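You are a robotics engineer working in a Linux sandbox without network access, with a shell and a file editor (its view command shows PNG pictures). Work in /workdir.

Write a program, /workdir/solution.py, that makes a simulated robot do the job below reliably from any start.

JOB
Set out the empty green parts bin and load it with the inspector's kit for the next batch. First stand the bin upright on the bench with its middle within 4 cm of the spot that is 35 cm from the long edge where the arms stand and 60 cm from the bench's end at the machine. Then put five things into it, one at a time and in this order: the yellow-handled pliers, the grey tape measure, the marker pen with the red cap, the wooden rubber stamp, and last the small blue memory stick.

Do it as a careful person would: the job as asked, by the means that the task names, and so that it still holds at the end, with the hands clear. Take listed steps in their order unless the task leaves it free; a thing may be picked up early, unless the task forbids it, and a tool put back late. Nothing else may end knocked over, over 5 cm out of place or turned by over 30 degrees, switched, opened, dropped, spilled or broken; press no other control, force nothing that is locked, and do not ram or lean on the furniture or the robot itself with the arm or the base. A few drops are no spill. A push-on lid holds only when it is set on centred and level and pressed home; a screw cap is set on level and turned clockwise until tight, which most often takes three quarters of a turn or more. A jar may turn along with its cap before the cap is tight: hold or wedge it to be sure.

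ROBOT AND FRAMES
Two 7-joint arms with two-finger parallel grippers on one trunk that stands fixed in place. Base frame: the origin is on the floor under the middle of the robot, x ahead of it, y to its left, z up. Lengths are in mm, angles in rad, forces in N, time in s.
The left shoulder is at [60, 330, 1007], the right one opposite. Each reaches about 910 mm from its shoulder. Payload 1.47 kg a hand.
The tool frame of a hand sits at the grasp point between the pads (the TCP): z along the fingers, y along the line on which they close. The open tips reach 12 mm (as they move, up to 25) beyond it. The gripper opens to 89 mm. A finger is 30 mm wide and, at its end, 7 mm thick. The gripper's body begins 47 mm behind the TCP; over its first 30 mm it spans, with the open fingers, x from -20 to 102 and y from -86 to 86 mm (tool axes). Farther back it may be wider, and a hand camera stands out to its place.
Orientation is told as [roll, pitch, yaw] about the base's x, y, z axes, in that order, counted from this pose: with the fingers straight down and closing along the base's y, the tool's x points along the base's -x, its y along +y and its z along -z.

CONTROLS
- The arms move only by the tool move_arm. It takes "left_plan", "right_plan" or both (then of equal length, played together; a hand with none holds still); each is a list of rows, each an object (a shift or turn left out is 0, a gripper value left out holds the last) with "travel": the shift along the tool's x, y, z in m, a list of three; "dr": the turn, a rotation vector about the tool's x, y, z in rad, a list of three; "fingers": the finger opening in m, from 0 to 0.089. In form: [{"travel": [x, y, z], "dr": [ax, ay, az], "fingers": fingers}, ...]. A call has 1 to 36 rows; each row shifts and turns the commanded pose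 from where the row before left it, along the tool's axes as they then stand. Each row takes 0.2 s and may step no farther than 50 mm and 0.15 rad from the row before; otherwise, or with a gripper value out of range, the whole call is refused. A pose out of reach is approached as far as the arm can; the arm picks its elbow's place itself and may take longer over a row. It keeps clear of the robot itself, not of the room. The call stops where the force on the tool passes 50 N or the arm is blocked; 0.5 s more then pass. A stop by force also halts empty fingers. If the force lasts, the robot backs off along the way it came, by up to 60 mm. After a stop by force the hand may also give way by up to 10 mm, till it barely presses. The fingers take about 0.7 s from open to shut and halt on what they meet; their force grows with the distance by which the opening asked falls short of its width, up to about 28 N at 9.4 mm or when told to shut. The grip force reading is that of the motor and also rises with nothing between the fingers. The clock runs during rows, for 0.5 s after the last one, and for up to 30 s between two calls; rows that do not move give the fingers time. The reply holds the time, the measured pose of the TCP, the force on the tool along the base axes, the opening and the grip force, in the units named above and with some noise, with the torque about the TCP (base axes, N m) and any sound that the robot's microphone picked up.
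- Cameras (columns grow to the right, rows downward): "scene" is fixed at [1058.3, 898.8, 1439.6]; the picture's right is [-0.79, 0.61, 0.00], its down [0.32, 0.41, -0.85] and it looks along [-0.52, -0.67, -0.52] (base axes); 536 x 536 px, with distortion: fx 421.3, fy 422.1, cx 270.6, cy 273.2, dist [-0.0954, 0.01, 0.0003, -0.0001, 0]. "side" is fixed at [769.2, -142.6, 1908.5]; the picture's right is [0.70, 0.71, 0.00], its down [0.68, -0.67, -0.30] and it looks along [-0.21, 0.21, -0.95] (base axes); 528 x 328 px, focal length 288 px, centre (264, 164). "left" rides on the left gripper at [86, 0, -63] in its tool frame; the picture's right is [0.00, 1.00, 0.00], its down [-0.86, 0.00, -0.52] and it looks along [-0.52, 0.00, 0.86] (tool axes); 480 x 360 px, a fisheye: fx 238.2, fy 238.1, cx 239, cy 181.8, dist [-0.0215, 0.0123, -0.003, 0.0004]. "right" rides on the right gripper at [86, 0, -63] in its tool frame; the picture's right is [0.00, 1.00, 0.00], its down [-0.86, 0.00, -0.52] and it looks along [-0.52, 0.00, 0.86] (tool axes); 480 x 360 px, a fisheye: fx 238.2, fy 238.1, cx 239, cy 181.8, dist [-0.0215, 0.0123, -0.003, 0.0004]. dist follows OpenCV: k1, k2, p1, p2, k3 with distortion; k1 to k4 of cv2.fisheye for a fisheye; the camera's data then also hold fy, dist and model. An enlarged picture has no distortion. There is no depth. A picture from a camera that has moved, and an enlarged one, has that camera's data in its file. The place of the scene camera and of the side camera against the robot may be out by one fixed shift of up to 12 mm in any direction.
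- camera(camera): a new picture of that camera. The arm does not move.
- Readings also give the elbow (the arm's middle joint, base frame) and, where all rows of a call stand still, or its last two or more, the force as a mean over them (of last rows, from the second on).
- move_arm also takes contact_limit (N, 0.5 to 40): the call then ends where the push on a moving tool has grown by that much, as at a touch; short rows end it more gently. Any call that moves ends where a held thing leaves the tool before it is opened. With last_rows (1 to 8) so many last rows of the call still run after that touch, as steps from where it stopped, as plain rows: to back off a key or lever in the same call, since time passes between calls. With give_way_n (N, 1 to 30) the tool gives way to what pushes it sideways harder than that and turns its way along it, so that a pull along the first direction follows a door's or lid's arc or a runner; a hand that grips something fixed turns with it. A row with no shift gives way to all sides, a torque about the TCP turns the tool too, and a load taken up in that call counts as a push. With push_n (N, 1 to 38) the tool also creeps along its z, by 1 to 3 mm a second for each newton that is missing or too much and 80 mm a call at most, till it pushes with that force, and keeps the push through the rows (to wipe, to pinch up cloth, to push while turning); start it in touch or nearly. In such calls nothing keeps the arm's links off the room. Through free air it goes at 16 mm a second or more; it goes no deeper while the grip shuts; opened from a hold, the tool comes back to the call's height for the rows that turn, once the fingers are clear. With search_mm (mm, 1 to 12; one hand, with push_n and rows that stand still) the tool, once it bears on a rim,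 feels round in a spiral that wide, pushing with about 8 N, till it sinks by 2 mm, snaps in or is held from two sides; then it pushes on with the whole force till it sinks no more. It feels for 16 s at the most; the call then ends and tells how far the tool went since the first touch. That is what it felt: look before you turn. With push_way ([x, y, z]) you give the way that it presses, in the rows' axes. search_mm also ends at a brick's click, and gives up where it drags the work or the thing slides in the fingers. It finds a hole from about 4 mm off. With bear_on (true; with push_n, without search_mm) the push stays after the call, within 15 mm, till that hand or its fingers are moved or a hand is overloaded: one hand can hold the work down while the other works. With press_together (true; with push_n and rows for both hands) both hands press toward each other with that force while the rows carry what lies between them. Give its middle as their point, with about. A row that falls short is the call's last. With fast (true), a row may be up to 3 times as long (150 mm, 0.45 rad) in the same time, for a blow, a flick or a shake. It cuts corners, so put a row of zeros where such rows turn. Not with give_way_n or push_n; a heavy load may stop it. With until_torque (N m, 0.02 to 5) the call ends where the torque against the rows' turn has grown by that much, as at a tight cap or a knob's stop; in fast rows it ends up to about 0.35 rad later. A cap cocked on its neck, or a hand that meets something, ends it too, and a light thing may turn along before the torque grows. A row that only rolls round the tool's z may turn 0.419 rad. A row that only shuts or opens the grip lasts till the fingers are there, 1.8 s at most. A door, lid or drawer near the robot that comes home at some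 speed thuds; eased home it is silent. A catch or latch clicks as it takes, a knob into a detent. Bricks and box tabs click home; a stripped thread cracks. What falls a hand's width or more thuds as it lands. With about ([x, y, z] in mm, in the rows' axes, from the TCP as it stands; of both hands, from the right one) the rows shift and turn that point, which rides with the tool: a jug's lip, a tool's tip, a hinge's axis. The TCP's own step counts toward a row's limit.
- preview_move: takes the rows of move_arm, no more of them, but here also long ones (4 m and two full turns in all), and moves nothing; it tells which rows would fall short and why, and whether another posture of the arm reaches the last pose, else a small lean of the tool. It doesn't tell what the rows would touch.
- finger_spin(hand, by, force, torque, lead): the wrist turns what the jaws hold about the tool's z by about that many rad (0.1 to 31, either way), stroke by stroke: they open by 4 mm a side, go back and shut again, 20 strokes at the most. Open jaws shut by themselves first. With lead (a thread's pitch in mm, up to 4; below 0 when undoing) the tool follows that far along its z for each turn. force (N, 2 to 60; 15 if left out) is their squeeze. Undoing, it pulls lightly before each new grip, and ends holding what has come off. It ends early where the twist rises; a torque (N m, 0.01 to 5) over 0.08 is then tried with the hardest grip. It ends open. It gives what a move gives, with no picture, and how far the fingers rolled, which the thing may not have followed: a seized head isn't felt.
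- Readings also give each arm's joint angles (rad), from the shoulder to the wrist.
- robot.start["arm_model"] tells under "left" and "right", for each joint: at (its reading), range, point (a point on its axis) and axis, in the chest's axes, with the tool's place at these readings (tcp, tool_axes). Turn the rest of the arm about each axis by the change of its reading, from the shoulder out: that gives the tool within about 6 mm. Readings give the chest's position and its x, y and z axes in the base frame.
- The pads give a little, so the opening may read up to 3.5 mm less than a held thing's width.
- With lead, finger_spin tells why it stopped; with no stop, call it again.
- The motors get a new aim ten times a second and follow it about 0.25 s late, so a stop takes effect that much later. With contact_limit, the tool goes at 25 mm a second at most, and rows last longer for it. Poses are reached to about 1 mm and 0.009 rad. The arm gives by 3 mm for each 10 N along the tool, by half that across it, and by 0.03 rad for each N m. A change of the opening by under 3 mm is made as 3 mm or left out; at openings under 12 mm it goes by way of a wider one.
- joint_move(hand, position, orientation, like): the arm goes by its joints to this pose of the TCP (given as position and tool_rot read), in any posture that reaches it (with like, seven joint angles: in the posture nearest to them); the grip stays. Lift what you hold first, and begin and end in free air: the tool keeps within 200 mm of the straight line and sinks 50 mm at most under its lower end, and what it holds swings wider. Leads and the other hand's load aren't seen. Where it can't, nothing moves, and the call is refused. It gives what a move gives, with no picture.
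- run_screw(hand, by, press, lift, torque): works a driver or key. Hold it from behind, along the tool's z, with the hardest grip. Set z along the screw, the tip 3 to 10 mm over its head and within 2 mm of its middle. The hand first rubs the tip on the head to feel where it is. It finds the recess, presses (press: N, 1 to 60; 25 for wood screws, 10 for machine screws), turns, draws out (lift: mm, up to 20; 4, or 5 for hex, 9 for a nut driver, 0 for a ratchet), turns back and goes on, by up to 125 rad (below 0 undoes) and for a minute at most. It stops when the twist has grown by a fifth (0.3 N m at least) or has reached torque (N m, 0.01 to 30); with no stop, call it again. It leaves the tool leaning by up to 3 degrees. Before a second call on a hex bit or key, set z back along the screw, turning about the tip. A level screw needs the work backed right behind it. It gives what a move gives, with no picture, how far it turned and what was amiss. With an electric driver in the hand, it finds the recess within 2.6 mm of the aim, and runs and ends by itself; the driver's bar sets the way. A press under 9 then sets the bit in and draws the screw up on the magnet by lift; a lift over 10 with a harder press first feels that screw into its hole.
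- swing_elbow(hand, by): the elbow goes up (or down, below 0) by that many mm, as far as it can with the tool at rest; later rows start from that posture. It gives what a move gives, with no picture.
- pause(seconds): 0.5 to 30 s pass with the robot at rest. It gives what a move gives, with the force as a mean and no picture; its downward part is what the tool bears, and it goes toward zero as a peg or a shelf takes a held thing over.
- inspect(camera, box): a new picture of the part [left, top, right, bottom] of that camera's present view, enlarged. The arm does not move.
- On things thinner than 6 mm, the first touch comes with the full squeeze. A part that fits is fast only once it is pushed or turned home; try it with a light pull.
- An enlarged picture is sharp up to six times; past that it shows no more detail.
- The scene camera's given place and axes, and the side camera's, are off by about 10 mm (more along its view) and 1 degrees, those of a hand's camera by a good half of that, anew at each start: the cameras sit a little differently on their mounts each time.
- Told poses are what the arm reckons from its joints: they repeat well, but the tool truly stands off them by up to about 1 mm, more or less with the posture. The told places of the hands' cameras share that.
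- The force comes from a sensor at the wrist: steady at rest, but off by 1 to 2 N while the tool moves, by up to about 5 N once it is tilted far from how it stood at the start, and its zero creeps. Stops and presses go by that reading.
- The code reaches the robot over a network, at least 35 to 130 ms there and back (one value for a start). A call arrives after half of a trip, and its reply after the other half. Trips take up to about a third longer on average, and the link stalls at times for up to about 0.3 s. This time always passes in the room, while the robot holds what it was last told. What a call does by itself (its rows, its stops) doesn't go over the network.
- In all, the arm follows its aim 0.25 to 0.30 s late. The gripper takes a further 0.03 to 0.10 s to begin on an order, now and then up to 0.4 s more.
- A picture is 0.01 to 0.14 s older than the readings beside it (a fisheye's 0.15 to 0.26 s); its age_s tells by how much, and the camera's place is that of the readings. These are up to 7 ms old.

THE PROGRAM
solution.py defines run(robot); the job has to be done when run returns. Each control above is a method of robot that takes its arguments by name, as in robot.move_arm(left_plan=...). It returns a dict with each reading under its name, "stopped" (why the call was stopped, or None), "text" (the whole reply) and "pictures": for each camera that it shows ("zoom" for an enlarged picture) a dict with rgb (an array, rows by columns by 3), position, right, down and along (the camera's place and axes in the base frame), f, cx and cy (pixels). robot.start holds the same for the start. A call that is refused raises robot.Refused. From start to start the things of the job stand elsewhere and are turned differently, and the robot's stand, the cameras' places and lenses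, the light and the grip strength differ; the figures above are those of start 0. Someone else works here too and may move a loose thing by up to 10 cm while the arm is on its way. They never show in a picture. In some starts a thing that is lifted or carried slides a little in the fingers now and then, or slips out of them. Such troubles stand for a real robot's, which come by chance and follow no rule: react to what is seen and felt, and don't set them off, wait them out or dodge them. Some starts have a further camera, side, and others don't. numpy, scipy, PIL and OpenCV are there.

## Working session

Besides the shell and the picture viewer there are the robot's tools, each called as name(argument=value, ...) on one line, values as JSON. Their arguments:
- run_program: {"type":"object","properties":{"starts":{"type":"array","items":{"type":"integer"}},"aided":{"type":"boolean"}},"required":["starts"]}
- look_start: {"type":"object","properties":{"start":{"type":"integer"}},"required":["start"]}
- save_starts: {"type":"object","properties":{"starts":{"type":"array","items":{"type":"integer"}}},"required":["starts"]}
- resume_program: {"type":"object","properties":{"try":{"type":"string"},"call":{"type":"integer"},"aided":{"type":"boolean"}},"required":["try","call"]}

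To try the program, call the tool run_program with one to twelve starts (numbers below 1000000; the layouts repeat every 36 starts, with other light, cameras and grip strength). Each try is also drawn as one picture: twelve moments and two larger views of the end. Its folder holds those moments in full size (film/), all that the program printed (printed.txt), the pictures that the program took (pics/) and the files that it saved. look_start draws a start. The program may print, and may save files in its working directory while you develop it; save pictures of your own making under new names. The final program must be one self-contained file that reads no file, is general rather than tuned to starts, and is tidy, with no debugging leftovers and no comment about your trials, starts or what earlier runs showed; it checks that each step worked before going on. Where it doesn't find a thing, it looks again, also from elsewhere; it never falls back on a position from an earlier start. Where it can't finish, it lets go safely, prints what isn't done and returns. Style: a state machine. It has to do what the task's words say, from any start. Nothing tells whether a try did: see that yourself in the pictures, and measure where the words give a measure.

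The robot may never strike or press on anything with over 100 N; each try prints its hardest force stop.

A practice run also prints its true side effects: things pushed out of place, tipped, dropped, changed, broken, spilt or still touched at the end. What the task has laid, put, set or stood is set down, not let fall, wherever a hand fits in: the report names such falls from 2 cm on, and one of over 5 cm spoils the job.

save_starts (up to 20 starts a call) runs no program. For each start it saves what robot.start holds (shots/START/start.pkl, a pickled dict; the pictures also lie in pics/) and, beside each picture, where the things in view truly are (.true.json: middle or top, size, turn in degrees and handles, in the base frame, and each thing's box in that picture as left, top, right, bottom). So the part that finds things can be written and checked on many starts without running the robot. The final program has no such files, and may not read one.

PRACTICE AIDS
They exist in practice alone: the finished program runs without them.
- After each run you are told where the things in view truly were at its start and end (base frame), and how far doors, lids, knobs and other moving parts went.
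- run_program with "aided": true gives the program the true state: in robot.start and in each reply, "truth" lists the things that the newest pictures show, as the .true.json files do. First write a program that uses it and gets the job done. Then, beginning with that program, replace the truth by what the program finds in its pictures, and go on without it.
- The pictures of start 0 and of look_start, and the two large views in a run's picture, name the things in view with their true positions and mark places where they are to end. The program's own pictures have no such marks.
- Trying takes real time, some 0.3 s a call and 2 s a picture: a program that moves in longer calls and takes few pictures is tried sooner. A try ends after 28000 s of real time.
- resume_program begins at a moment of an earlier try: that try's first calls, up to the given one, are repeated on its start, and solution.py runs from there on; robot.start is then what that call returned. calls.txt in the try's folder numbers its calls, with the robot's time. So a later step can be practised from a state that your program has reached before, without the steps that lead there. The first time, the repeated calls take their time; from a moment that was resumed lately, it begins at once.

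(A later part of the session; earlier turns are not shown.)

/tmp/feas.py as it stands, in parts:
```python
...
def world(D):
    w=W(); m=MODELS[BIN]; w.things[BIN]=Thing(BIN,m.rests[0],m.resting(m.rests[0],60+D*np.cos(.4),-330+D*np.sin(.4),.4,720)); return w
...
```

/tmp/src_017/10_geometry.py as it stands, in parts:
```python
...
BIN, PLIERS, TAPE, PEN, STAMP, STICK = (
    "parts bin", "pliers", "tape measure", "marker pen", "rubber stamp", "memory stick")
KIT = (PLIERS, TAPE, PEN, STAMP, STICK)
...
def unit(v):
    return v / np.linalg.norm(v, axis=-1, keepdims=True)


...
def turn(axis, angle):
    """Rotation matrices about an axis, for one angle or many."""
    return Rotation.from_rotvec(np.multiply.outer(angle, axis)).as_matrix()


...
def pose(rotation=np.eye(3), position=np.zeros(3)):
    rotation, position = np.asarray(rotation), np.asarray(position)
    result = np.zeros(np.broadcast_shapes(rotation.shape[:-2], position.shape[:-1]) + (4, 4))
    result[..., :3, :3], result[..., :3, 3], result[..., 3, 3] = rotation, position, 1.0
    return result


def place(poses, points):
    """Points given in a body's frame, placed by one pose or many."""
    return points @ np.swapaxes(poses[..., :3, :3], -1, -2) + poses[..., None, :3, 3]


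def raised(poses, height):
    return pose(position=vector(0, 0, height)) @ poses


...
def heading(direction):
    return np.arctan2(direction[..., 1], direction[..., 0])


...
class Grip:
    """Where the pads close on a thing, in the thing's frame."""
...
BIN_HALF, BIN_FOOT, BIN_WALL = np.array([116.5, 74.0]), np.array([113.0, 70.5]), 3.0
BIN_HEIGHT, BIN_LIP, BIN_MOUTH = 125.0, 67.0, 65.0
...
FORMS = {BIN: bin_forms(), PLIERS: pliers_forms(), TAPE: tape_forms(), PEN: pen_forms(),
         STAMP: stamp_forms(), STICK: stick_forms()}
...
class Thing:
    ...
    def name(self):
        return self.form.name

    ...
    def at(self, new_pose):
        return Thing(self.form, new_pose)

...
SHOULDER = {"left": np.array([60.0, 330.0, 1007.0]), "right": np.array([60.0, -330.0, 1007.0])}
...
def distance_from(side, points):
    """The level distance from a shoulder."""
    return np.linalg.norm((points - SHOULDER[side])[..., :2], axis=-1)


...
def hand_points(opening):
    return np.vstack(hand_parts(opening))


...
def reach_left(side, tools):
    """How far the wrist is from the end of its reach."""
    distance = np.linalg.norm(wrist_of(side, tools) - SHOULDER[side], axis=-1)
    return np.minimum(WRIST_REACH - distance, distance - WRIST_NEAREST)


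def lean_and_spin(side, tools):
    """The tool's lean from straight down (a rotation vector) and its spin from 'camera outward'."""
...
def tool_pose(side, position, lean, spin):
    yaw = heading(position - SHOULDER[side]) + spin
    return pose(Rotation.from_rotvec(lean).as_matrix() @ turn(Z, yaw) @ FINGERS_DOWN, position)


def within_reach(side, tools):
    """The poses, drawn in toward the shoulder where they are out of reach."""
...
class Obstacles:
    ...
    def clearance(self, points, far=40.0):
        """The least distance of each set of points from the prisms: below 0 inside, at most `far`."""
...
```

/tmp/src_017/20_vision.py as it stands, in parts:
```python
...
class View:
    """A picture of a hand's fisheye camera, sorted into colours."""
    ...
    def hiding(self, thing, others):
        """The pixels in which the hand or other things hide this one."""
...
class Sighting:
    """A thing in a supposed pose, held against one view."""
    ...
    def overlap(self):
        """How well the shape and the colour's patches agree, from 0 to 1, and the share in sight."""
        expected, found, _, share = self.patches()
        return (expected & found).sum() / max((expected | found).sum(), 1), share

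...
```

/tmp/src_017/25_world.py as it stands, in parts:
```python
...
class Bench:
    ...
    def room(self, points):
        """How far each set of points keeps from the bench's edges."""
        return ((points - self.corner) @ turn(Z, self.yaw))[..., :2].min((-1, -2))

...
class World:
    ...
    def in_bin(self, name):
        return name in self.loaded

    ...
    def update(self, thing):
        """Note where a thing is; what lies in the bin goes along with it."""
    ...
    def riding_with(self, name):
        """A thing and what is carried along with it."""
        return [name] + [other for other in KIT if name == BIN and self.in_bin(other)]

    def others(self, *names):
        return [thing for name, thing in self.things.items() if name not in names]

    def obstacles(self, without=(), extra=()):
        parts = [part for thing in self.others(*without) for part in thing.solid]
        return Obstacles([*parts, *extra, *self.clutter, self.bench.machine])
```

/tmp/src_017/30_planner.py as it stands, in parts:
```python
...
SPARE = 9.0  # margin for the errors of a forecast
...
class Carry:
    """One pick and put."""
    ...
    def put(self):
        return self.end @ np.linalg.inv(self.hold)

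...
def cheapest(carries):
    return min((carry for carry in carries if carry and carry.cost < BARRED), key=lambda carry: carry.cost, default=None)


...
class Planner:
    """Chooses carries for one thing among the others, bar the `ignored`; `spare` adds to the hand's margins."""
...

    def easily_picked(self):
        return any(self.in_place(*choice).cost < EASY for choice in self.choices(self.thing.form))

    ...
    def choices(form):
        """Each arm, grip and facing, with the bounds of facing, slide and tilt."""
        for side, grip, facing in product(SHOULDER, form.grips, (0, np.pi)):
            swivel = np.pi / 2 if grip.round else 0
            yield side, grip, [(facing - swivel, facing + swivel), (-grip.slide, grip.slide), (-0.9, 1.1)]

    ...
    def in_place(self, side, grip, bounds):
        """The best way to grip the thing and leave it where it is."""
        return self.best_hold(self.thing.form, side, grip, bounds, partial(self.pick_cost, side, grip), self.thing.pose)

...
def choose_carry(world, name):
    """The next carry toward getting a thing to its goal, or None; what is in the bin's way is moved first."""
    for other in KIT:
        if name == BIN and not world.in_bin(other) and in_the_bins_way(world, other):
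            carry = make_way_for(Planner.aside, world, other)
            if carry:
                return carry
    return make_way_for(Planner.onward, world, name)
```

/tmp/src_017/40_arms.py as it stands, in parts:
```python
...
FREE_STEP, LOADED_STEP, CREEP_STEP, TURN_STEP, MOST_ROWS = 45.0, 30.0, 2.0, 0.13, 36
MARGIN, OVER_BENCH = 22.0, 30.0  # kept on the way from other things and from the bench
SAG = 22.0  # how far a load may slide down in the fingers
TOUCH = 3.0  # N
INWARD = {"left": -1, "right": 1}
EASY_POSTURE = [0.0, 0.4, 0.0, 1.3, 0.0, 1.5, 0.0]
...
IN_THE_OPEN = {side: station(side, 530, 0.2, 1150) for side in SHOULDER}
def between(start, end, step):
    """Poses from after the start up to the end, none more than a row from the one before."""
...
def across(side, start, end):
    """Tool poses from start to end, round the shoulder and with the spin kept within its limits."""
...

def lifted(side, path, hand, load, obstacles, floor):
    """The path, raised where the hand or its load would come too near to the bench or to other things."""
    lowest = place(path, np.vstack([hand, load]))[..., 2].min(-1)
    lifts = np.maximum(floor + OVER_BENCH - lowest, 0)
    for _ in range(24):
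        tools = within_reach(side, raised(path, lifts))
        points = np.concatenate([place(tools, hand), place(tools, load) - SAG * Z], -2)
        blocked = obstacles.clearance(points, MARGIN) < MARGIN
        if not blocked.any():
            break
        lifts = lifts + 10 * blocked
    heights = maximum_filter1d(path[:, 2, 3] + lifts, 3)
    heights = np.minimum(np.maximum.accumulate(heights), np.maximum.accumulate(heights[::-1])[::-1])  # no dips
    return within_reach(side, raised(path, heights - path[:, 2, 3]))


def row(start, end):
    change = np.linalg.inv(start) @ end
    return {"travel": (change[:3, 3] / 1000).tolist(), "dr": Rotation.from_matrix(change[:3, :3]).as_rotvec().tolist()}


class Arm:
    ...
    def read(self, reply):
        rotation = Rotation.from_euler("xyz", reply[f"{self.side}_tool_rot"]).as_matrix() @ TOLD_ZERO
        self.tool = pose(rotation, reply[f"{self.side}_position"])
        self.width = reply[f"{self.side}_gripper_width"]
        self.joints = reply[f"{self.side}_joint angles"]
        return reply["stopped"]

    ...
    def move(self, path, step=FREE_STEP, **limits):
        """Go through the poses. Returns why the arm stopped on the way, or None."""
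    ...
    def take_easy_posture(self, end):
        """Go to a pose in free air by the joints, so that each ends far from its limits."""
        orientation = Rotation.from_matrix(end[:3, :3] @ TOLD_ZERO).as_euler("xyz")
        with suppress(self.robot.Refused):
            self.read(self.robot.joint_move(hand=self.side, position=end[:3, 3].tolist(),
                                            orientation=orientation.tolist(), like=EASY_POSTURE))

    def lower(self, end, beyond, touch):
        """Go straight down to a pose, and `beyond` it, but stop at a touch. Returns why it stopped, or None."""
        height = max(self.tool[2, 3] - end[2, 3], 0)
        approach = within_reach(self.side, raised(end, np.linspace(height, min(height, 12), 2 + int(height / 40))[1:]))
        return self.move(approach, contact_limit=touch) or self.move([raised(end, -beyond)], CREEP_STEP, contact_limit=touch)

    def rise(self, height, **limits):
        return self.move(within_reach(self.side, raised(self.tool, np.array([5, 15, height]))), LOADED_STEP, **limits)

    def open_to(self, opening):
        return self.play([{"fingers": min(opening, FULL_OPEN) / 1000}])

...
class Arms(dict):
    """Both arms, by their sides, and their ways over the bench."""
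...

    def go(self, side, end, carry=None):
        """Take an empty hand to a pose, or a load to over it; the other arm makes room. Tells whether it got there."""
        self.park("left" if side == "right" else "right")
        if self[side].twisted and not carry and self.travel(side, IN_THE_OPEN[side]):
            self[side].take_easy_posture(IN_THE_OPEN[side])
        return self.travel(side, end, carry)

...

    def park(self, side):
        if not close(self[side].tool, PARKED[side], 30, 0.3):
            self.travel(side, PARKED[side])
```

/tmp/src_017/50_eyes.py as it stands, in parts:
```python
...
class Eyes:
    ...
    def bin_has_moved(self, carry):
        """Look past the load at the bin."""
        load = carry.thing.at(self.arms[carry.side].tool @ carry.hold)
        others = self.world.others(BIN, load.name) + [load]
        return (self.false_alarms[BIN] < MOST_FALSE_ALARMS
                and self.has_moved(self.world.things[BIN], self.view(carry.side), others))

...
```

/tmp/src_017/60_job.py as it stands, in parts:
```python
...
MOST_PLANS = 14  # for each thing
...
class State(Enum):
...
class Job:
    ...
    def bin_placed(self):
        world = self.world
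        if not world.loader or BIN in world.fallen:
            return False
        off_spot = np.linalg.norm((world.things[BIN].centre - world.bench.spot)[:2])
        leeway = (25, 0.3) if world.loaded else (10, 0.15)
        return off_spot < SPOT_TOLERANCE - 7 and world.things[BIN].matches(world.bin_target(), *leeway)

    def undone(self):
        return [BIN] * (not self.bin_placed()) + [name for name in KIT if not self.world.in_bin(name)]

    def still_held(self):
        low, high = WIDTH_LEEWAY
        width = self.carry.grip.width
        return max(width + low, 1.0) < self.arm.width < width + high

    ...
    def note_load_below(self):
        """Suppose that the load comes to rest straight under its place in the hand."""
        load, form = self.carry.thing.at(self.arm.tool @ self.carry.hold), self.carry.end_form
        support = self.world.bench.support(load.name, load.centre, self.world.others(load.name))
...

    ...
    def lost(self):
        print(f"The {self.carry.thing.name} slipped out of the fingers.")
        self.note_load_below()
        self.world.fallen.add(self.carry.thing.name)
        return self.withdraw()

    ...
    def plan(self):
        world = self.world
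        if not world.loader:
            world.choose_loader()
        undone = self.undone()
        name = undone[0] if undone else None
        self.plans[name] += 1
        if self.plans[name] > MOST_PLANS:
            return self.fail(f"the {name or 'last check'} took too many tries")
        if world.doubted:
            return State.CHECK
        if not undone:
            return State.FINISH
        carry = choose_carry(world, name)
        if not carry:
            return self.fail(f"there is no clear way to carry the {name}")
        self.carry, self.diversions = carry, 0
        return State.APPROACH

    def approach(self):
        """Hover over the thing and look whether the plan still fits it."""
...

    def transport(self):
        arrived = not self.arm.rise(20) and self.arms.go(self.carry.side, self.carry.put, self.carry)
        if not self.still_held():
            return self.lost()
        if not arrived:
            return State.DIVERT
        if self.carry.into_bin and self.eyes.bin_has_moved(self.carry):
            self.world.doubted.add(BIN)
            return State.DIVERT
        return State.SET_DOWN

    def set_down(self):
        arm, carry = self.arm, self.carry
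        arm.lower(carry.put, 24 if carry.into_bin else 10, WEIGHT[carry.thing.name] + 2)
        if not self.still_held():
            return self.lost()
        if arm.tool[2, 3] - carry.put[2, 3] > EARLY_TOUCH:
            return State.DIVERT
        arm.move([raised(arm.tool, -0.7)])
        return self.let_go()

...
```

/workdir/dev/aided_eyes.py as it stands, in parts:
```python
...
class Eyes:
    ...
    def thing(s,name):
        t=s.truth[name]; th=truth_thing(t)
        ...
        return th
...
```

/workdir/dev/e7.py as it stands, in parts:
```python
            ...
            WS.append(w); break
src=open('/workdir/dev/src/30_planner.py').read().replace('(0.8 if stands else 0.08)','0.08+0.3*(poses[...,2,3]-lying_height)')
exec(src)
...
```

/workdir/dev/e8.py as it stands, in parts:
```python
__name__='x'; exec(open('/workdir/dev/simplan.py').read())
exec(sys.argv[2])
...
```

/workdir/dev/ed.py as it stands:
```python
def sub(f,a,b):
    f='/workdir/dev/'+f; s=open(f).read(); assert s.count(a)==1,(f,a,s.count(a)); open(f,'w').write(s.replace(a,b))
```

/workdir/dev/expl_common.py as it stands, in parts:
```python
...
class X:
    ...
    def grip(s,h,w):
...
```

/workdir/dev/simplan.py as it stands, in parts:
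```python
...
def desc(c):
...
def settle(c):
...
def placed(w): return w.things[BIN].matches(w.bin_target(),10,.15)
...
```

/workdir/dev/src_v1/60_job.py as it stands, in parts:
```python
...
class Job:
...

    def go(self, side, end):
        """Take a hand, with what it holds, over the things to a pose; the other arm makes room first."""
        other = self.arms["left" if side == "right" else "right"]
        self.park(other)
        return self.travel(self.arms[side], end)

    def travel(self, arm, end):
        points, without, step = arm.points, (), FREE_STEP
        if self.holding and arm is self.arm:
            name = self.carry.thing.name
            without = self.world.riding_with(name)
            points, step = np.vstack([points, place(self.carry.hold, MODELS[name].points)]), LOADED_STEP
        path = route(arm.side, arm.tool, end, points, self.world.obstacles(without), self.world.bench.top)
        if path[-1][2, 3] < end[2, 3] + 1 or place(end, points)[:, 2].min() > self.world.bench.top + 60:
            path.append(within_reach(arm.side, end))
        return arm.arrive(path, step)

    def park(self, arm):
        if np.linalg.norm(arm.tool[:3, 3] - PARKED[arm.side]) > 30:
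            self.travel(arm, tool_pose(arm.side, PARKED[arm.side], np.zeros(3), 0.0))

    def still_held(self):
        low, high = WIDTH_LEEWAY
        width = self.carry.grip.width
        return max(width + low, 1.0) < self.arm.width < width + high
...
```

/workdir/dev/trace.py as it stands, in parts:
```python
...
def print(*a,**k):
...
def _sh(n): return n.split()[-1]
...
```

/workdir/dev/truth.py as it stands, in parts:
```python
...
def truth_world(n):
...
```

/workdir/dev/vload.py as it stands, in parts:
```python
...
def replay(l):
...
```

```bash
cd /workdir/dev; python - <<'E'
from ed import sub
sub('src/40_arms.py','''SAG = 22.0  # how far a load may slide down in the fingers
''','''SAG = 22.0  # how far a load may slide down in the fingers
''')
sub('src/40_arms.py','''def lifted(side, path, hand, load, obstacles, floor):
    """The path, raised where the hand or its load would come too near to the bench or to other things."""
    lowest = place(path, np.vstack([hand, load]))[..., 2].min(-1)
    lifts = np.maximum(floor + OVER_BENCH - lowest, 0)
    for _ in range(24):
        tools = within_reach(side, raised(path, lifts))
        points = np.concatenate([place(tools, hand), place(tools, load) - SAG * Z], -2)
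        blocked = obstacles.clearance(points, MARGIN) < MARGIN
''','''def lifted(side, path, hand, load, obstacles, floor):
    """The path, raised where the hand or its load would come too near to the bench or to other things.

    A load is kept low, with a margin that narrows toward the ends of its way.
    """
    lowest = place(path, np.vstack([hand, load]))[..., 2].min(-1)
    lifts = np.maximum(floor + OVER_BENCH - lowest, 0)
    rows = np.arange(len(path))
    margins = np.minimum(7 + 3 * np.minimum(rows, rows[::-1]), MARGIN) if len(load) else MARGIN
    for _ in range(24):
        tools = within_reach(side, raised(path, lifts))
        points = np.concatenate([place(tools, hand), place(tools, load) - SAG * Z], -2)
        blocked = obstacles.clearance(points, MARGIN) < margins
''')
open('src/40_arms.py').read()
sub('src/40_arms.py','''def row(start, end):''','''def way_in(world, carry):
    """Tool poses that take a load in at the bin's low front: down before it, up before it, and over its seat's depth."""
    bin_ = world.things[BIN]
    ahead = bin_.pose[:3, 0]
    squared = pose(turn(Z, bin_.yaw - heading(carry.put[:3, 0])) @ carry.end[:3, :3])
    load = place(squared, carry.thing.form.points)
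    top = max([world.bench.top + BIN_LIP] + [world.things[name].points[:, 2].max() for name in world.loaded])
    before, depth = -BIN_HALF[0] - MARGIN - (load @ ahead).max(), (carry.end[:3, 3] - bin_.centre) @ ahead
    heights = np.array([world.bench.top, top, top]) + OVER_BENCH - load[:, 2].min()
    middles = bin_.centre * (1, 1, 0) + np.outer((before, before, depth), ahead) + np.outer(heights, Z)
    return pose(position=middles) @ squared @ np.linalg.inv(carry.hold)


def row(start, end):''')
E
cat > e9.py <<'E'
__name__='x'; exec(open('/workdir/dev/simplan.py').read())
L=load('016_start115'); l0=[l for l in L if l['side']=='right'][-1]; V0=replay(l0)[1]
def fake_view(side,tool,width):
    pic=dict(l0['pic']); T=tool@np.linalg.inv(l0['tool']); cam=T@V0.told_camera
    pic.update(right=cam[:3,0],down=cam[:3,1],along=cam[:3,2],position=cam[:3,3]); return View(side,pic,tool,width,l0['casts']['right'])
for n in map(int,sys.argv[1:]):
    w=truth_world(n); out=[str(n)]
    while True:
        und=[BIN]*(not placed(w))+[k for k in KIT if not w.in_bin(k)]
        if not und: break
        c=choose_carry(w,und[0]); ld=place(c.hold,c.thing.form.points); ob=w.obstacles(w.riding_with(c.thing.name)); hand=hand_points(float(c.grip.width))
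        end=way_in(w,c)[0] if c.into_bin else c.put
        p=lifted(c.side,across(c.side,raised(c.pick,20),end),hand,ld,ob,w.bench.top)
        h=place(p,ld)[...,2].min(-1)-w.bench.top; s=f"{desc(c).split('@')[0]} n{len(p)} h{h.mean():.0f}/{h.max():.0f}"
        if c.into_bin:
            a,b,d=way_in(w,c); q=np.array(between(p[-1],b,10)+between(b,d,10)); q2=np.array(between(d,raised(c.put,d[2,3]-c.put[2,3]),5))
            cl=lambda q:ob.clearance(place(q,np.vstack([hand,ld]))).min()
            v=fake_view(c.side,b,c.grip.width); bn=w.things[BIN]; sh=Sighting(bn,v,v.hiding(bn,w.others(BIN,c.thing.name)+[c.thing.at(b@c.hold)])).overlap()[1]
            s+=f" in h{place(b,ld)[:,2].min()-w.bench.top:.0f} cl{cl(q):.0f},{cl(q2):.0f} r{reach_left(c.side,q).min():.0f},{reach_left(c.side,q2).min():.0f} sh{sh:.2f}"
        out.append(s); w.update(settle(c))
    print(' | '.join(out),flush=True)
E
export OMP_NUM_THREADS=1; python e9.py 0 1 2 3 4 5 > /tmp/a.txt & python e9.py 6 7 8 9 10 11 > /tmp/b.txt; wait; cat /tmp/a.txt /tmp/b.txt
```

```text
0 | stic~r18c2 n9 h30/30 | bin>l3c0 n10 h32/35 | plie>r50c3 n6 h32/34 in h97 cl5,3 r-8,6 sh0.68 | meas~r32c3 n17 h45/60 | meas>r32c1 n11 h30/31 in h97 cl24,7 r93,53 sh0.79 | pen>r17c2 n12 h40/61 in h100 cl21,8 r-29,-20 sh0.56 | stam>r32c1 n12 h30/30 in h100 cl24,12 r66,27 sh0.73 | stic>r18c4 n7 h109/170 in h111 cl24,26 r12,8 sh0.66
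1 | bin~l3c1 n2 h30/30 | bin>r3c1 n12 h33/37 | plie>r50c3 n14 h34/37 in h97 cl-1,-1 r-32,-17 sh0.68 | meas~r71c6 n5 h30/30 | meas>r32c1 n11 h114/170 in h97 cl30,7 r66,26 sh0.77 | pen>r17c3 n17 h121/173 in h100 cl15,8 r-22,-11 sh0.52 | stam>r32c2 n9 h30/31 in h100 cl24,13 r37,5 sh0.68 | stic~r58c10 n3 h30/30 | stic>r18c6 n6 h115/160 in h111 cl24,27 r-3,5 sh0.73
2 | plie~l50c3 n26 h30/30 | stic~l18c2 n4 h30/30 | bin>l3c4 n24 h35/43 | plie>r50c3 n11 h31/32 in h97 cl4,4 r-28,-13 sh0.67 | meas>r32c1 n13 h127/170 in h97 cl24,7 r74,34 sh0.79 | pen>r17c3 n8 h40/50 in h100 cl18,8 r-22,-13 sh0.55 | stam>r32c1 n15 h57/130 in h100 cl24,12 r46,5 sh0.72 | stic>r18c6 n6 h30/30 in h111 cl24,27 r8,14 sh0.73
3 | bin>l3c1 n10 h30/30 | plie~l50c4 n16 h45/60 | plie>r50c3 n12 h33/34 in h97 cl-1,-1 r-32,-17 sh0.68 | meas>r32c1 n11 h114/170 in h97 cl30,7 r66,26 sh0.79 | pen>r17c3 n10 h41/50 in h100 cl15,10 r-21,-9 sh0.53 | stam>r32c2 n15 h30/31 in h100 cl24,13 r37,5 sh0.72 | stic>r18c6 n6 h30/31 in h111 cl24,27 r1,8 sh0.74
4 | bin>r3c0 n11 h32/35 | plie>r50c3 n12 h33/35 in h97 cl5,3 r-8,6 sh0.68 | meas>r32c1 n10 h100/170 in h97 cl24,7 r93,53 sh0.79 | pen>r17c2 n11 h43/61 in h100 cl21,8 r-29,-20 sh0.56 | stam>r32c1 n10 h30/31 in h100 cl24,12 r66,27 sh0.73 | stic>r18c4 n9 h70/150 in h111 cl24,24 r11,7 sh0.66
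5 | bin>l3c1 n11 h30/30 | plie>r50c3 n10 h32/33 in h97 cl5,3 r-8,6 sh0.68 | meas>r32c1 n12 h123/170 in h97 cl30,7 r93,53 sh0.79 | pen>r17c2 n8 h45/52 in h100 cl21,8 r-29,-20 sh0.56 | stam>r32c1 n16 h30/31 in h100 cl24,12 r66,27 sh0.73 | stic>r18c4 n15 h30/31 in h111 cl24,24 r11,7 sh0.66
6 | plie~l50c4 n6 h30/30 | bin>l3c0 n12 h30/30 | plie>r50c3 n10 h32/33 in h97 cl5,3 r-8,6 sh0.68 | meas>r32c1 n10 h116/170 in h97 cl30,7 r93,53 sh0.79 | pen>r17c2 n9 h43/51 in h100 cl21,8 r-29,-20 sh0.56 | stam>r32c1 n7 h30/30 in h100 cl24,11 r66,24 sh0.73 | stic>r18c4 n17 h31/31 in h111 cl24,26 r11,9 sh0.66
7 | stic~r58c5 n5 h30/30 | bin>l3c0 n8 h30/30 | plie>r50c3 n16 h31/32 in h97 cl5,3 r-8,6 sh0.68 | meas>r32c1 n11 h99/171 in h97 cl24,7 r93,53 sh0.79 | pen>r17c2 n10 h41/52 in h100 cl23,8 r-34,-24 sh0.56 | stam>r32c1 n7 h30/30 in h100 cl24,12 r66,27 sh0.73 | stic>r18c4 n8 h30/31 in h111 cl24,28 r11,8 sh0.66
8 | stic~r18c2 n10 h30/30 | bin>l3c4 n23 h35/43 | plie>r50c3 n10 h35/43 in h97 cl4,4 r-28,-13 sh0.67 | meas~r71c4 n5 h30/30 | meas>r32c1 n10 h102/171 in h97 cl24,7 r74,34 sh0.79 | pen>r17c3 n18 h43/62 in h100 cl18,8 r-22,-13 sh0.55 | stam>r32c1 n5 h30/30 in h100 cl24,12 r46,5 sh0.72 | stic>r18c6 n6 h115/160 in h111 cl24,27 r8,14 sh0.73
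9 | bin~l3c0 n19 h31/32 | bin>l3c0 n10 h32/34 | plie>r50c3 n6 h32/34 in h97 cl5,3 r-8,6 sh0.68 | meas>r32c1 n9 h101/170 in h97 cl24,7 r93,53 sh0.79 | pen>r17c2 n9 h41/52 in h100 cl23,8 r-34,-24 sh0.56 | stam>r32c1 n8 h30/31 in h100 cl24,11 r66,24 sh0.73 | stic>r18c4 n9 h88/161 in h111 cl24,25 r8,7 sh0.66
10 | stic~r18c2 n16 h30/30 | bin>l3c0 n12 h30/30 | plie>r50c3 n17 h31/32 in h97 cl5,3 r-8,6 sh0.68 | meas>r32c1 n10 h117/170 in h97 cl30,7 r93,53 sh0.79 | pen>r17c2 n10 h39/51 in h100 cl21,8 r-29,-20 sh0.56 | stam>r32c1 n12 h30/31 in h100 cl24,11 r66,24 sh0.73 | stic>r18c4 n7 h113/170 in h111 cl24,26 r11,9 sh0.66
11 | bin>l3c0 n6 h30/31 | plie>r50c3 n18 h34/38 in h97 cl5,3 r-8,6 sh0.68 | meas>r32c1 n10 h111/170 in h97 cl30,7 r93,53 sh0.79 | pen>r17c2 n13 h38/52 in h100 cl21,8 r-29,-20 sh0.56 | stam>r32c1 n7 h30/30 in h100 cl24,11 r66,24 sh0.73 | stic>r18c4 n17 h94/170 in h111 cl24,26 r11,9 sh0.66
```

```bash
cd /workdir/dev; cat > e9.py <<'E'
__name__='x'; exec(open('/workdir/dev/simplan.py').read())
for n in map(int,sys.argv[1:]):
    w=truth_world(n); out=[str(n)]
    while True:
        und=[BIN]*(not placed(w))+[k for k in KIT if not w.in_bin(k)]
        if not und: break
        c=choose_carry(w,und[0]); ld=place(c.hold,c.thing.form.points); ob=w.obstacles(w.riding_with(c.thing.name)); hand=hand_points(float(c.grip.width))
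        if c.into_bin:
            st=raised(c.pick,20); a,b,d=way_in(w,c); s=c.thing.name.split()[-1][:4]
            H=lambda p:place(p,ld)[...,2].min(-1)-w.bench.top
            lf=lambda p:lifted(c.side,p,hand,ld,ob,w.bench.top)
            inw=max(distance_from(c.side,st[:3,3])-distance_from(c.side,a[:3,3]),0); corner=pose(position=-inw*unit((st[:3,3]-SHOULDER[c.side])*(1,1,0)))@st
            for p in (across(c.side,st,c.put),across(c.side,st,a),np.vstack([across(c.side,st,corner)[:-1],across(c.side,corner,a)])):
                h=H(lf(p)); s+=f" {h.mean():.0f}/{h.max():.0f}"
            s+=f" in{H(lf(np.array([b]+between(b,d,30)))).max():.0f}"
            out.append(s)
        w.update(settle(c))
    print(' | '.join(out),flush=True)
E
export OMP_NUM_THREADS=1; python e9.py 0 1 2 3 4 5 12 13 14 15 > /tmp/a.txt & python e9.py 6 7 8 9 10 11 16 17 18 19 > /tmp/b.txt; wait; cat /tmp/a.txt /tmp/b.txt
```

```text
0 | plie 159/171 32/34 32/34 in147 | meas 128/171 30/31 30/31 in107 | pen 93/171 40/61 39/61 in110 | stam 108/170 30/30 30/30 in110 | stic 129/170 109/170 30/30 in121
1 | plie 141/171 34/37 33/37 in147 | meas 102/171 114/170 53/70 in107 | pen 134/172 121/173 75/163 in110 | stam 121/170 30/31 30/31 in110 | stic 136/170 115/160 30/30 in121
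2 | plie 148/172 31/32 31/32 in147 | meas 140/171 127/170 81/160 in107 | pen 109/171 40/50 39/50 in120 | stam 98/170 57/130 30/31 in110 | stic 132/170 30/30 30/30 in121
3 | plie 131/171 33/34 33/34 in147 | meas 102/171 114/170 43/60 in107 | pen 100/171 41/50 40/50 in110 | stam 115/171 30/31 30/31 in110 | stic 135/170 30/31 30/31 in121
4 | plie 144/171 33/35 32/35 in147 | meas 103/170 100/170 73/150 in107 | pen 88/171 43/61 43/61 in110 | stam 116/170 30/31 30/31 in110 | stic 139/170 70/150 81/161 in121
5 | plie 117/160 32/33 32/33 in147 | meas 119/171 123/170 71/160 in107 | pen 116/171 45/52 43/52 in110 | stam 115/170 30/31 30/31 in110 | stic 127/170 30/31 30/31 in121
12 | plie 146/173 34/37 34/37 in147 | meas 132/171 125/170 79/160 in107 | pen 103/170 37/52 36/52 in110 | stam 121/170 30/30 30/30 in110 | stic 140/170 132/160 75/150 in121
13 | plie 131/173 34/37 34/37 in147 | meas 93/171 101/170 43/60 in107 | pen 87/171 40/51 39/51 in110 | stam 108/170 30/30 30/30 in110 | stic 139/170 30/31 30/31 in121
14 | plie 145/172 32/34 32/34 in147 | meas 130/160 31/31 31/31 in107 | pen 119/171 31/31 34/40 in120 | stam 127/170 114/170 30/31 in110 | stic 130/170 124/170 30/30 in121
15 | plie 134/162 32/33 32/33 in147 | meas 85/170 82/171 52/71 in107 | pen 102/171 40/52 39/52 in110 | stam 112/170 30/30 30/30 in110 | stic 146/170 134/161 30/31 in121
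6 | plie 136/162 32/33 32/33 in147 | meas 115/171 116/170 45/60 in107 | pen 107/171 43/51 43/51 in110 | stam 110/170 30/30 30/30 in110 | stic 145/171 31/31 31/31 in121
7 | plie 117/151 31/32 31/32 in147 | meas 109/170 99/171 45/62 in107 | pen 97/171 41/52 42/61 in110 | stam 121/170 30/30 30/30 in110 | stic 120/170 30/31 30/31 in121
8 | plie 132/171 35/43 35/43 in147 | meas 110/170 102/171 41/60 in107 | pen 116/171 43/62 42/62 in120 | stam 156/170 30/30 30/30 in110 | stic 138/170 115/160 30/30 in121
9 | plie 133/161 32/34 32/34 in147 | meas 110/170 101/170 68/150 in107 | pen 99/171 41/52 41/52 in110 | stam 120/170 30/31 30/31 in110 | stic 143/170 88/161 82/161 in121
10 | plie 129/171 31/32 31/32 in147 | meas 118/170 117/170 41/60 in107 | pen 94/171 39/51 39/51 in110 | stam 117/171 30/31 30/31 in110 | stic 133/170 113/170 30/30 in121
11 | plie 125/172 34/38 34/38 in147 | meas 110/170 111/170 46/61 in107 | pen 109/171 38/52 37/52 in110 | stam 121/170 30/30 30/30 in110 | stic 133/171 94/170 31/31 in121
16 | plie 123/153 31/33 31/33 in147 | meas 108/170 105/170 41/60 in107 | pen 80/172 37/50 36/50 in110 | stam 101/170 30/30 30/30 in110 | stic 134/170 30/30 30/30 in121
17 | plie 143/172 31/31 31/31 in147 | meas 118/171 114/170 82/160 in107 | pen 127/171 48/53 48/62 in110 | stam 107/170 30/31 30/31 in110 | stic 144/171 55/81 50/81 in121
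18 | plie 119/151 32/33 32/33 in147 | meas 135/171 135/170 84/150 in107 | pen 119/172 32/33 32/33 in110 | stam 110/170 30/30 30/30 in110 | stic 105/170 69/160 30/30 in121
19 | plie 121/162 93/151 89/141 in147 | meas 118/171 117/170 65/160 in107 | pen 93/171 88/161 55/121 in110 | stam 67/120 30/31 30/31 in110 | stic 112/171 113/170 30/30 in121
```

```bash
cd /workdir/dev; cat > e9.py <<'E'
__name__='x'; exec(open('/workdir/dev/simplan.py').read())
R=[]
for n in map(int,sys.argv[2:]):
    w=truth_world(n)
    while True:
        und=[BIN]*(not placed(w))+[k for k in KIT if not w.in_bin(k)]
        if not und: break
        c=choose_carry(w,und[0])
        if c.into_bin: R.append((n,{k:(FORMS[k].index(t.form),t.pose) for k,t in w.things.items()},set(w.loaded),w.loader,c.thing.name,c.side,c.grip,c.hold,c.end))
        w.update(settle(c))
pickle.dump([r[:6]+(r[6].__dict__,)+r[7:] for r in R],open(sys.argv[1],'wb'))
E
export OMP_NUM_THREADS=1; python e9.py /tmp/c0.pkl $(seq 0 17) & python e9.py /tmp/c1.pkl $(seq 18 35); wait
cat > e10.py <<'E'
__name__='x'; exec(open('/workdir/dev/simplan.py').read())
def cases():
  for n,th,loaded,loader,name,side,g,hold,end in pickle.load(open('/tmp/c0.pkl','rb'))+pickle.load(open('/tmp/c1.pkl','rb')):
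    w=truth_world(n); w.things={k:Thing(FORMS[k][f],p) for k,(f,p) in th.items()}; w.loaded=loaded; w.loader=loader
    yield n,w,Carry(w.things[name],side,Grip(**g),hold,end,0,True)
if len(sys.argv)>1 and sys.argv[1]=='go':
  from collections import defaultdict
  S=defaultdict(list)
  for n,w,c in cases():
    ld=place(c.hold,c.thing.form.points); ob=w.obstacles(w.riding_with(c.thing.name)); hand=hand_points(float(c.grip.width))
    st=raised(c.pick,20); a,b,d=way_in(w,c); H=lambda p:place(p,ld)[...,2].min(-1)-w.bench.top; lf=lambda p:lifted(c.side,p,hand,ld,ob,w.bench.top)
    for back in (0,20,40):
      a2=pose(position=-back*w.things[BIN].pose[:3,0])@a
      for mode in (0,.5,1):
        inw=max(distance_from(c.side,st[:3,3])-distance_from(c.side,a2[:3,3]),0); pos=st[:3,3]-inw*unit((st[:3,3]-SHOULDER[c.side])*(1,1,0))
        l,s=lean_and_spin(c.side,np.stack([st,a2])); corner=tool_pose(c.side,pos,l[0]*(1-mode)+l[1]*mode,s[0]*(1-mode)+s[1]*mode)
        p=lf(np.vstack([across(c.side,st,corner)[:-1],across(c.side,corner,a2)])); h=H(p)
        S[back,mode,c.thing.name].append((h.mean(),h.max(),len(h),w.bench.room(place(p,np.array([c.hold[:3,3]]))).min()))
  for back in (0,20,40):
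    for mode in (0,.5,1): print(back,mode,' | '.join(f"{k[-5:]} {a[:,0].mean():.0f} hi{(a[:,1]>105).sum():2d} n{a[:,2].mean():.0f} room{a[:,3].min():.0f}" for k in KIT for a in [np.array(S[back,mode,k])]))
E
python e10.py go
```

```text
0 0 liers 34 hi 1 n13 room32 | asure 53 hi11 n14 room91 | r pen 45 hi 7 n13 room-44 | stamp 31 hi 0 n11 room33 | stick 40 hi 7 n10 room68
0 0.5 liers 33 hi 1 n13 room30 | asure 47 hi 7 n13 room90 | r pen 39 hi 3 n15 room-39 | stamp 30 hi 0 n11 room32 | stick 33 hi 2 n11 room69
0 1 liers 32 hi 0 n15 room30 | asure 60 hi33 n16 room93 | r pen 37 hi 1 n19 room-34 | stamp 31 hi 0 n14 room32 | stick 30 hi 0 n12 room70
20 0 liers 34 hi 1 n13 room16 | asure 44 hi 0 n14 room75 | r pen 39 hi 1 n13 room-58 | stamp 30 hi 0 n11 room22 | stick 30 hi 0 n11 room51
20 0.5 liers 33 hi 1 n13 room14 | asure 43 hi 0 n13 room74 | r pen 37 hi 1 n15 room-53 | stamp 31 hi 0 n11 room26 | stick 30 hi 0 n11 room53
20 1 liers 33 hi 1 n14 room14 | asure 42 hi 0 n16 room76 | r pen 37 hi 1 n19 room-48 | stamp 31 hi 0 n14 room31 | stick 30 hi 0 n13 room54
40 0 liers 34 hi 1 n13 room-0 | asure 46 hi 1 n15 room58 | r pen 38 hi 1 n13 room-72 | stamp 30 hi 0 n11 room9 | stick 30 hi 0 n11 room35
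40 0.5 liers 33 hi 1 n13 room-2 | asure 44 hi 1 n14 room57 | r pen 37 hi 1 n15 room-66 | stamp 31 hi 0 n11 room12 | stick 30 hi 0 n11 room37
40 1 liers 33 hi 1 n14 room-2 | asure 43 hi 0 n16 room59 | r pen 36 hi 1 n19 room-62 | stamp 31 hi 0 n14 room17 | stick 30 hi 0 n13 room38
```

```bash
cd /workdir/dev; cat > e11.py <<'E'
import sys; sys.argv=['x']; exec(open('/workdir/dev/e10.py').read())
from collections import defaultdict
S=defaultdict(list); V=list(product((0,15),(150,190,230),(0,.5)))
for n,w,c in cases():
    ld=place(c.hold,c.thing.form.points); ob=w.obstacles(w.riding_with(c.thing.name)); hand=hand_points(float(c.grip.width)); B=w.things[BIN]
    st=raised(c.pick,20); a,b,d=way_in(w,c); H=lambda p:place(p,ld)[...,2].min(-1)-w.bench.top; lf=lambda p:lifted(c.side,p,hand,ld,ob,w.bench.top)
    p=lf(across(c.side,st,c.put)); S['old',c.thing.name].append((H(p).mean(),H(p).max(),len(p),w.bench.room(place(p,np.array([c.hold[:3,3]]))).min()))
    for back,wide,mode in V:
        a2=pose(position=-back*B.pose[:3,0])@a
        ls,la=(place(np.linalg.inv(B.pose),q[None,:3,3])[0] for q in (st,a2))
        pos=place(B.pose,np.array([[min(ls[0],la[0]),np.clip(ls[1],-wide,wide),ls[2]]]))[0]
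        l,s=lean_and_spin(c.side,np.stack([st,a2])); corner=tool_pose(c.side,pos,l[0]*(1-mode)+l[1]*mode,s[0]*(1-mode)+s[1]*mode)
        p=lf(np.vstack([across(c.side,st,corner)[:-1],across(c.side,corner,a2)])); h=H(p)
        S[(back,wide,mode),c.thing.name].append((h.mean(),h.max(),len(h),w.bench.room(place(p,np.array([c.hold[:3,3]]))).min()))
for v in ['old']+V: print(v,' | '.join(f"{k[-5:]} {a[:,0].mean():.0f} hi{(a[:,1]>105).sum():2d} n{a[:,2].mean():.0f} room{a[:,3].min():.0f}" for k in KIT for a in [np.array(S[v,k])]))
E
OMP_NUM_THREADS=1 python e11.py
```

```text
old liers 134 hi36 n17 room39 | asure 115 hi36 n13 room137 | r pen 104 hi36 n15 room86 | stamp 115 hi36 n13 room33 | stick 133 hi36 n10 room142
(0, 150, 0) liers 34 hi 1 n13 room39 | asure 55 hi13 n14 room104 | r pen 40 hi 2 n14 room57 | stamp 36 hi 4 n11 room33 | stick 33 hi 2 n10 room99
(0, 150, 0.5) liers 33 hi 1 n13 room30 | asure 44 hi 0 n12 room102 | r pen 40 hi 3 n13 room62 | stamp 33 hi 2 n11 room32 | stick 30 hi 0 n10 room100
(0, 190, 0) liers 34 hi 1 n13 room39 | asure 61 hi23 n14 room87 | r pen 41 hi 3 n14 room40 | stamp 36 hi 4 n11 room33 | stick 33 hi 2 n10 room83
(0, 190, 0.5) liers 33 hi 1 n13 room30 | asure 52 hi14 n13 room86 | r pen 41 hi 4 n13 room45 | stamp 33 hi 3 n11 room32 | stick 30 hi 0 n11 room84
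(0, 230, 0) liers 34 hi 1 n13 room37 | asure 65 hi29 n14 room87 | r pen 43 hi 5 n13 room23 | stamp 37 hi 5 n11 room33 | stick 33 hi 2 n10 room67
(0, 230, 0.5) liers 33 hi 1 n13 room30 | asure 59 hi24 n13 room86 | r pen 41 hi 5 n14 room28 | stamp 33 hi 3 n11 room32 | stick 30 hi 0 n11 room68
(15, 150, 0) liers 34 hi 1 n13 room39 | asure 44 hi 0 n14 room90 | r pen 38 hi 1 n14 room44 | stamp 31 hi 0 n11 room33 | stick 30 hi 0 n11 room86
(15, 150, 0.5) liers 33 hi 1 n13 room30 | asure 44 hi 0 n12 room89 | r pen 39 hi 1 n13 room49 | stamp 30 hi 0 n11 room32 | stick 30 hi 0 n11 room87
(15, 190, 0) liers 34 hi 1 n13 room31 | asure 44 hi 0 n14 room74 | r pen 38 hi 1 n14 room26 | stamp 31 hi 0 n11 room33 | stick 30 hi 0 n11 room69
(15, 190, 0.5) liers 33 hi 1 n13 room30 | asure 43 hi 0 n13 room73 | r pen 39 hi 1 n13 room31 | stamp 31 hi 0 n11 room32 | stick 30 hi 0 n11 room71
(15, 230, 0) liers 33 hi 1 n13 room24 | asure 44 hi 0 n14 room74 | r pen 39 hi 1 n13 room9 | stamp 31 hi 0 n11 room33 | stick 30 hi 0 n11 room53
(15, 230, 0.5) liers 33 hi 1 n13 room22 | asure 43 hi 0 n13 room73 | r pen 38 hi 1 n14 room14 | stamp 31 hi 0 n11 room32 | stick 30 hi 0 n11 room54
```

```bash
cd /workdir/dev; python - <<'E'
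import re
s=open('src/40_arms.py').read()
a=s.index('def way_in'); b=s.index('def row(')
s=s[:a]+'''def way_in(world, carry, start):
    """Tool poses that take a load round the bin's corner to its low front, up, and in just over the lip and the contents."""
    bin_pose = world.things[BIN].pose
    start, put, middle = (np.linalg.inv(bin_pose) @ each for each in (start, carry.put, carry.end))
    inside = pose(position=-Y * middle[1, 3]) @ put
    load = place(inside @ carry.hold, carry.thing.form.points)
    points = np.vstack([load, place(inside, hand_points(carry.grip.width))])
    contents = [world.things[name].points[:, 2].max() - world.bench.top for name in world.loaded]
    tops = np.where(np.abs(points[:, 1]) > BIN_MOUTH - 15, BIN_HEIGHT, max([BIN_LIP, *contents])) - BIN_HEIGHT / 2
    foot = pose(position=-X * (load[:, 0].max() + BIN_HALF[0] + FORECOURT)) @ inside
    corner = pose(start[:3, :3], (min(start[0, 3], foot[0, 3]), np.clip(start[1, 3], -150, 150), start[2, 3]))
    above = raised(np.stack([foot, inside]), (tops - points[:, 2]).max() + OVER_BENCH)
    return within_reach(carry.side, bin_pose @ np.stack([corner, foot, *above]))


'''+s[b:]
s=s.replace("TOUCH = 3.0  # N\n","FORECOURT = 40.0  # the gap between a load and the bin's front, before it goes in\nTOUCH = 3.0  # N\n")
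open('src/40_arms.py','w').write(s)
E
cat > e11.py <<'E'
import sys; sys.argv=['x']; exec(open('/workdir/dev/e10.py').read())
from collections import defaultdict
L=load('016_start115'); l0=[l for l in L if l['side']=='right'][-1]; V0=replay(l0)[1]
def fake_view(side,tool,width):
    pic=dict(l0['pic']); T=tool@np.linalg.inv(l0['tool']); cam=T@V0.told_camera
    pic.update(right=cam[:3,0],down=cam[:3,1],along=cam[:3,2],position=cam[:3,3]); return View(side,pic,tool,width,l0['casts']['right'])
S=defaultdict(list)
for n,w,c in cases():
    ld=place(c.hold,c.thing.form.points); ob=w.obstacles(w.riding_with(c.thing.name)); hand=hand_points(float(c.grip.width)); B=w.things[BIN]
    st=raised(c.pick,20); k,a,b,d=way_in(w,c,st); H=lambda p:place(p,ld)[...,2].min(-1)-w.bench.top; lf=lambda p:lifted(c.side,p,hand,ld,ob,w.bench.top)
    stops=[k,a,b]; p=lf(np.vstack([across(c.side,x,y) for x,y in zip([st,*stops],stops)])); m=len(across(c.side,a,b))+1; h=H(p)[:-m]
    q=np.array([p[-1]]+between(p[-1],d,10)); q2=np.array(between(d,within_reach(c.side,raised(c.put,d[2,3]-c.put[2,3])),5))
    cl=lambda q:ob.clearance(place(q,np.vstack([hand,ld]))).min()
    v=fake_view(c.side,b,c.grip.width); sh=Sighting(B,v,v.hiding(B,w.others(BIN,c.thing.name)+[c.thing.at(b@c.hold)])).overlap()[1]
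    S[c.thing.name].append((h.mean(),h.max(),len(p),w.bench.room(place(p,np.array([c.hold[:3,3]]))).min(),H(p[-1]),H(d),cl(q),cl(q2),reach_left(c.side,p).min(),np.abs(lean_and_spin(c.side,p)[1]).max(),sh))
print('mean max n room hporch hsill cl cl2 reach spin share')
for k in KIT:
    a=np.array(S[k]); print(k,(a[:,1]>105).sum()); print(np.percentile(a,(0,50,100),axis=0).round(1))
E
OMP_NUM_THREADS=1 python e11.py
```

```text
mean max n room hporch hsill cl cl2 reach spin share
pliers 2
[[ 30.7  31.3  15.   39.  155.  155.   30.3  32.    3.    0.9   0.8]
 [ 31.9  36.   26.5  79.5 155.  155.   30.4  32.2  61.8   1.    0.8]
 [112.6 123.1  36.  108.4 155.  155.   30.4  32.2  83.2   2.7   0.8]]
tape measure 0
[[ 30.1  30.5  12.   87.4  97.   97.   29.7   7.3   2.    0.9   0.8]
 [ 54.2  60.6  22.5 142.1  97.   97.   29.7   7.3  52.    0.9   0.8]
 [ 65.1  71.4  31.  154.3  97.   97.   29.7   7.3 146.2   1.4   0.8]]
marker pen 1
[[ 30.2  31.1  14.   44.5 100.  100.   19.1   7.7  12.1   0.6   0.6]
 [ 45.5  58.   19.  120.  100.  100.   19.3   7.8  94.1   0.9   0.7]
 [ 75.9 131.8  35.  133.8 114.4 101.7  21.9  10.  115.3   1.9   0.7]]
rubber stamp 0
[[ 30.1  30.1  12.   33.  100.  100.   30.   11.4  16.2   0.8   0.8]
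 [ 30.2  30.5  17.   70.5 100.  100.   30.4  11.6 125.7   0.9   0.8]
 [ 37.3  60.   30.  114.9 100.  100.   30.9  12.6 147.7   1.6   0.9]]
memory stick 0
[[ 30.2  30.4  11.   86.  111.  111.   30.   24.5   9.7   0.5   0.8]
 [ 30.3  30.9  14.  146.6 111.  111.   30.   25.7 144.3   0.6   0.8]
 [ 59.3  70.7  22.  159.7 111.  111.   31.8  28.  160.1   1.9   0.8]]
```

```bash
cd /workdir/dev; python - <<'E'
from ed import sub
s=open('src/40_arms.py').read()
a=s.index('def way_in'); b=s.index('def row(')
s=s[:a]+'''def way_in(world, carry, start):
    """Two legs of tool poses: round the bin's corner and up before its low front, then in over the lip and the contents."""
    bin_pose = world.things[BIN].pose
    start, put, seat = (np.linalg.inv(bin_pose) @ each for each in (start, carry.put, carry.end))
    inside = pose(position=-Y * seat[1, 3]) @ put
    load = place(inside @ carry.hold, carry.thing.form.points)
    before = pose(position=-X * (load[:, 0].max() + BIN_HALF[0] + FORECOURT)) @ inside
    corner = pose(start[:3, :3], (min(start[0, 3], before[0, 3]), np.clip(start[1, 3], -ROUND_BIN, ROUND_BIN), start[2, 3]))
    points = np.vstack([load, place(inside, hand_points(carry.grip.width))])
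    sill = max([BIN_LIP] + [world.things[name].points[:, 2].max() - world.bench.top for name in world.loaded])
    tops = np.where(np.abs(points[:, 1]) > BIN_MOUTH - 15, BIN_HEIGHT, sill) - BIN_HEIGHT / 2
    lift = (tops - points[:, 2]).max() + HEADROOM
    return [bin_pose @ np.stack(leg) for leg in ([corner, before, raised(before, lift)], [raised(inside, lift)])]


'''+s[b:]
s=s.replace("FORECOURT = 40.0  # the gap between a load and the bin's front, before it goes in\n","FORECOURT, ROUND_BIN = 40.0, 150.0  # a load passes this far before the bin, and this far beside its middle\n")
s=s.replace('OVER_BENCH','HEADROOM')
s=s.replace("MARGIN, HEADROOM = 22.0, 30.0  # kept on the way from other things and from the bench","MARGIN, HEADROOM = 22.0, 30.0  # kept on the way from other things, and over the bench")
s=s.replace("7 + 3 * np.minimum(rows, rows[::-1])","7 + 2.5 * np.minimum(rows, rows[::-1])")
s=s.replace("np.linspace(height, min(height, 12), 2 + int(height / 40))[1:]))","np.linspace(height, min(height, 12), 2 + int(height / 40))))")
s=s.replace('"""Go straight down to a pose, and `beyond` it, but stop at a touch. Returns why it stopped, or None."""','"""Go over a pose, straight down to it and `beyond`, but stop at a touch. Returns why it stopped, or None."""')
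a=s.index('    def go(self'); b=s.index('    def park(')
s=s[:a]+'''    def go(self, side, end):
        """Take an empty hand to a pose; the other arm makes room. Tells whether it got there."""
        self.park("left" if side == "right" else "right")
        if self[side].twisted and self.travel(side, IN_THE_OPEN[side]):
            self[side].take_easy_posture(IN_THE_OPEN[side])
        return self.travel(side, end)

    def travel(self, side, end):
        arm, world = self[side], self.world
        path = across(side, arm.tool, end)
        if world.bench:
            path = lifted(side, path, arm.points, np.zeros((0, 3)), world.obstacles(), world.bench.top)
            if world.obstacles().clearance(place(end, arm.points)) > 5:
                path = [*path, within_reach(side, end)]
        return arm.arrive(path)

    def bring(self, carry, stops):
        """Take a load through the stops, or over them where that is clearer. Tells whether it got there."""
        arm, world = self[carry.side], self.world
        path = np.vstack([across(carry.side, start, end) for start, end in zip([arm.tool, *stops], stops)])
        load, obstacles = place(carry.hold, carry.thing.form.points), world.obstacles(world.riding_with(carry.thing.name))
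        return arm.arrive(lifted(carry.side, path, arm.points, load, obstacles, world.bench.top), LOADED_STEP)

'''+s[b:]
open('src/40_arms.py','w').write(s)

s=open('src/60_job.py').read()
a=s.index('    def transport(self'); b=s.index('    def set_down(')
s=s[:a]+'''    def transport(self):
        """Carry the load to over its place; before it goes into the bin, look whether that is still there."""
        carry = self.carry
        stopped = self.arm.rise(20)
        for stops in way_in(self.world, carry, self.arm.tool) if carry.into_bin else [[carry.put]]:
            arrived = not stopped and self.arms.bring(carry, stops)
            if not self.still_held():
                return self.lost()
            if not arrived:
                return State.DIVERT
            if carry.into_bin and self.eyes.bin_has_moved(carry):
                self.world.doubted.add(BIN)
                return State.DIVERT
        return State.SET_DOWN

'''+s[b:]
open('src/60_job.py','w').write(s)
sub('src/60_job.py','''        print(f"The {self.carry.thing.name} slipped out of the fingers.")
        self.note_load_below()
        self.world.fallen.add(self.carry.thing.name)
''','''        name = self.carry.thing.name
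        print(f"The {name} slipped out of the fingers.")
        self.note_load_below()
        self.world.loaded.discard(name)
        self.world.fallen.add(name)
''')
sub('src/60_job.py','''        return [BIN] * (not self.bin_placed()) + [name for name in KIT if not self.world.in_bin(name)]
''','''        set_down = self.world.loaded - self.world.fallen
        return [BIN] * (not self.bin_placed()) + [name for name in KIT if name not in set_down]
''')
sub('src/60_job.py','''        carry = choose_carry(world, name)
        if not carry:
''','''        carry = choose_carry(world, name)
        if world.in_bin(name) and (not carry or self.plans[name] > MOST_PLANS / 2):
            print(f"The {name} fell into the bin, and the hand can't take it up there to set it down properly.")
            world.fallen.discard(name)
            return State.PLAN
        if not carry:
''')
sub('src/30_planner.py','''    def easily_picked(self):''','''    def afresh(self):
        """A carry that takes the thing up, with the fingers barely open, and sets it down in the same place."""
        return cheapest(self.in_place(side, replace(grip, gap=12), bounds)
                        for side, grip, bounds in self.choices(self.thing.form) if not grip.twist)

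    def easily_picked(self):''')
sub('src/30_planner.py','''    for other in KIT:
        if name == BIN and''','''    if world.in_bin(name):
        return Planner(world, name, -SPARE).afresh()
    for other in KIT:
        if name == BIN and''')
E
cat > drop.py <<'E'
import json,os
_DROPS={}
def _drop():
    br=Arms.bring; ar=Arm.arrive; st={}
    def bring(self,carry,stops):
        key=(_sh(carry.thing.name),'rest' if not carry.final else 'in' if carry.into_bin and len(stops)==1 else 'way')
        st['f']=_DROPS[key].pop(0) if _DROPS.get(key) else None
        return br(self,carry,stops)
    def arrive(self,path,*a):
        f=st.pop('f',None)
        if f is None: return ar(self,path,*a)
        self.move(list(path)[:max(1,round(f*len(path)))],*a); c=_JOB[0].carry; B=_JOB[0].world.things[BIN]; p=self.tool@c.hold
        print('   DROP at',f,'bin frame',np.round(place(np.linalg.inv(B.pose),p[None,:3,3])[0,:2]),'h',round(place(p,c.thing.form.points)[:,2].min()-720))
        self.open_to(self.width+8); self.open_to(0); return False
    Arms.bring=bring; Arm.arrive=arrive
_drop()
_run2=run
def run(robot):
    rng=np.random.default_rng(int(abs(robot.start['left_position'][0]*1000+robot.start['right_position'][1]*10)))
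    exec(_DROPPLAN); _run2(robot)
E
./build.sh truth.py trace.py; OMP_NUM_THREADS=1 python simplan.py 0 1
```

```text
1979 ../solution.py
0 r stic~r18c2@731,-203 bin>l3c0 plie>r50c3 meas~r32c3@627,-167 meas>r32c1 pen>r17c2 stam>r32c1 stic>r18c4 7s
1 r bin~l3c1@813,60 bin>r3c1 plie>r50c3 meas~r71c6@851,-322 meas>r32c1 pen>r17c3 stam>r32c2 stic~r58c10@753,-230 stic>r18c6 9s
```

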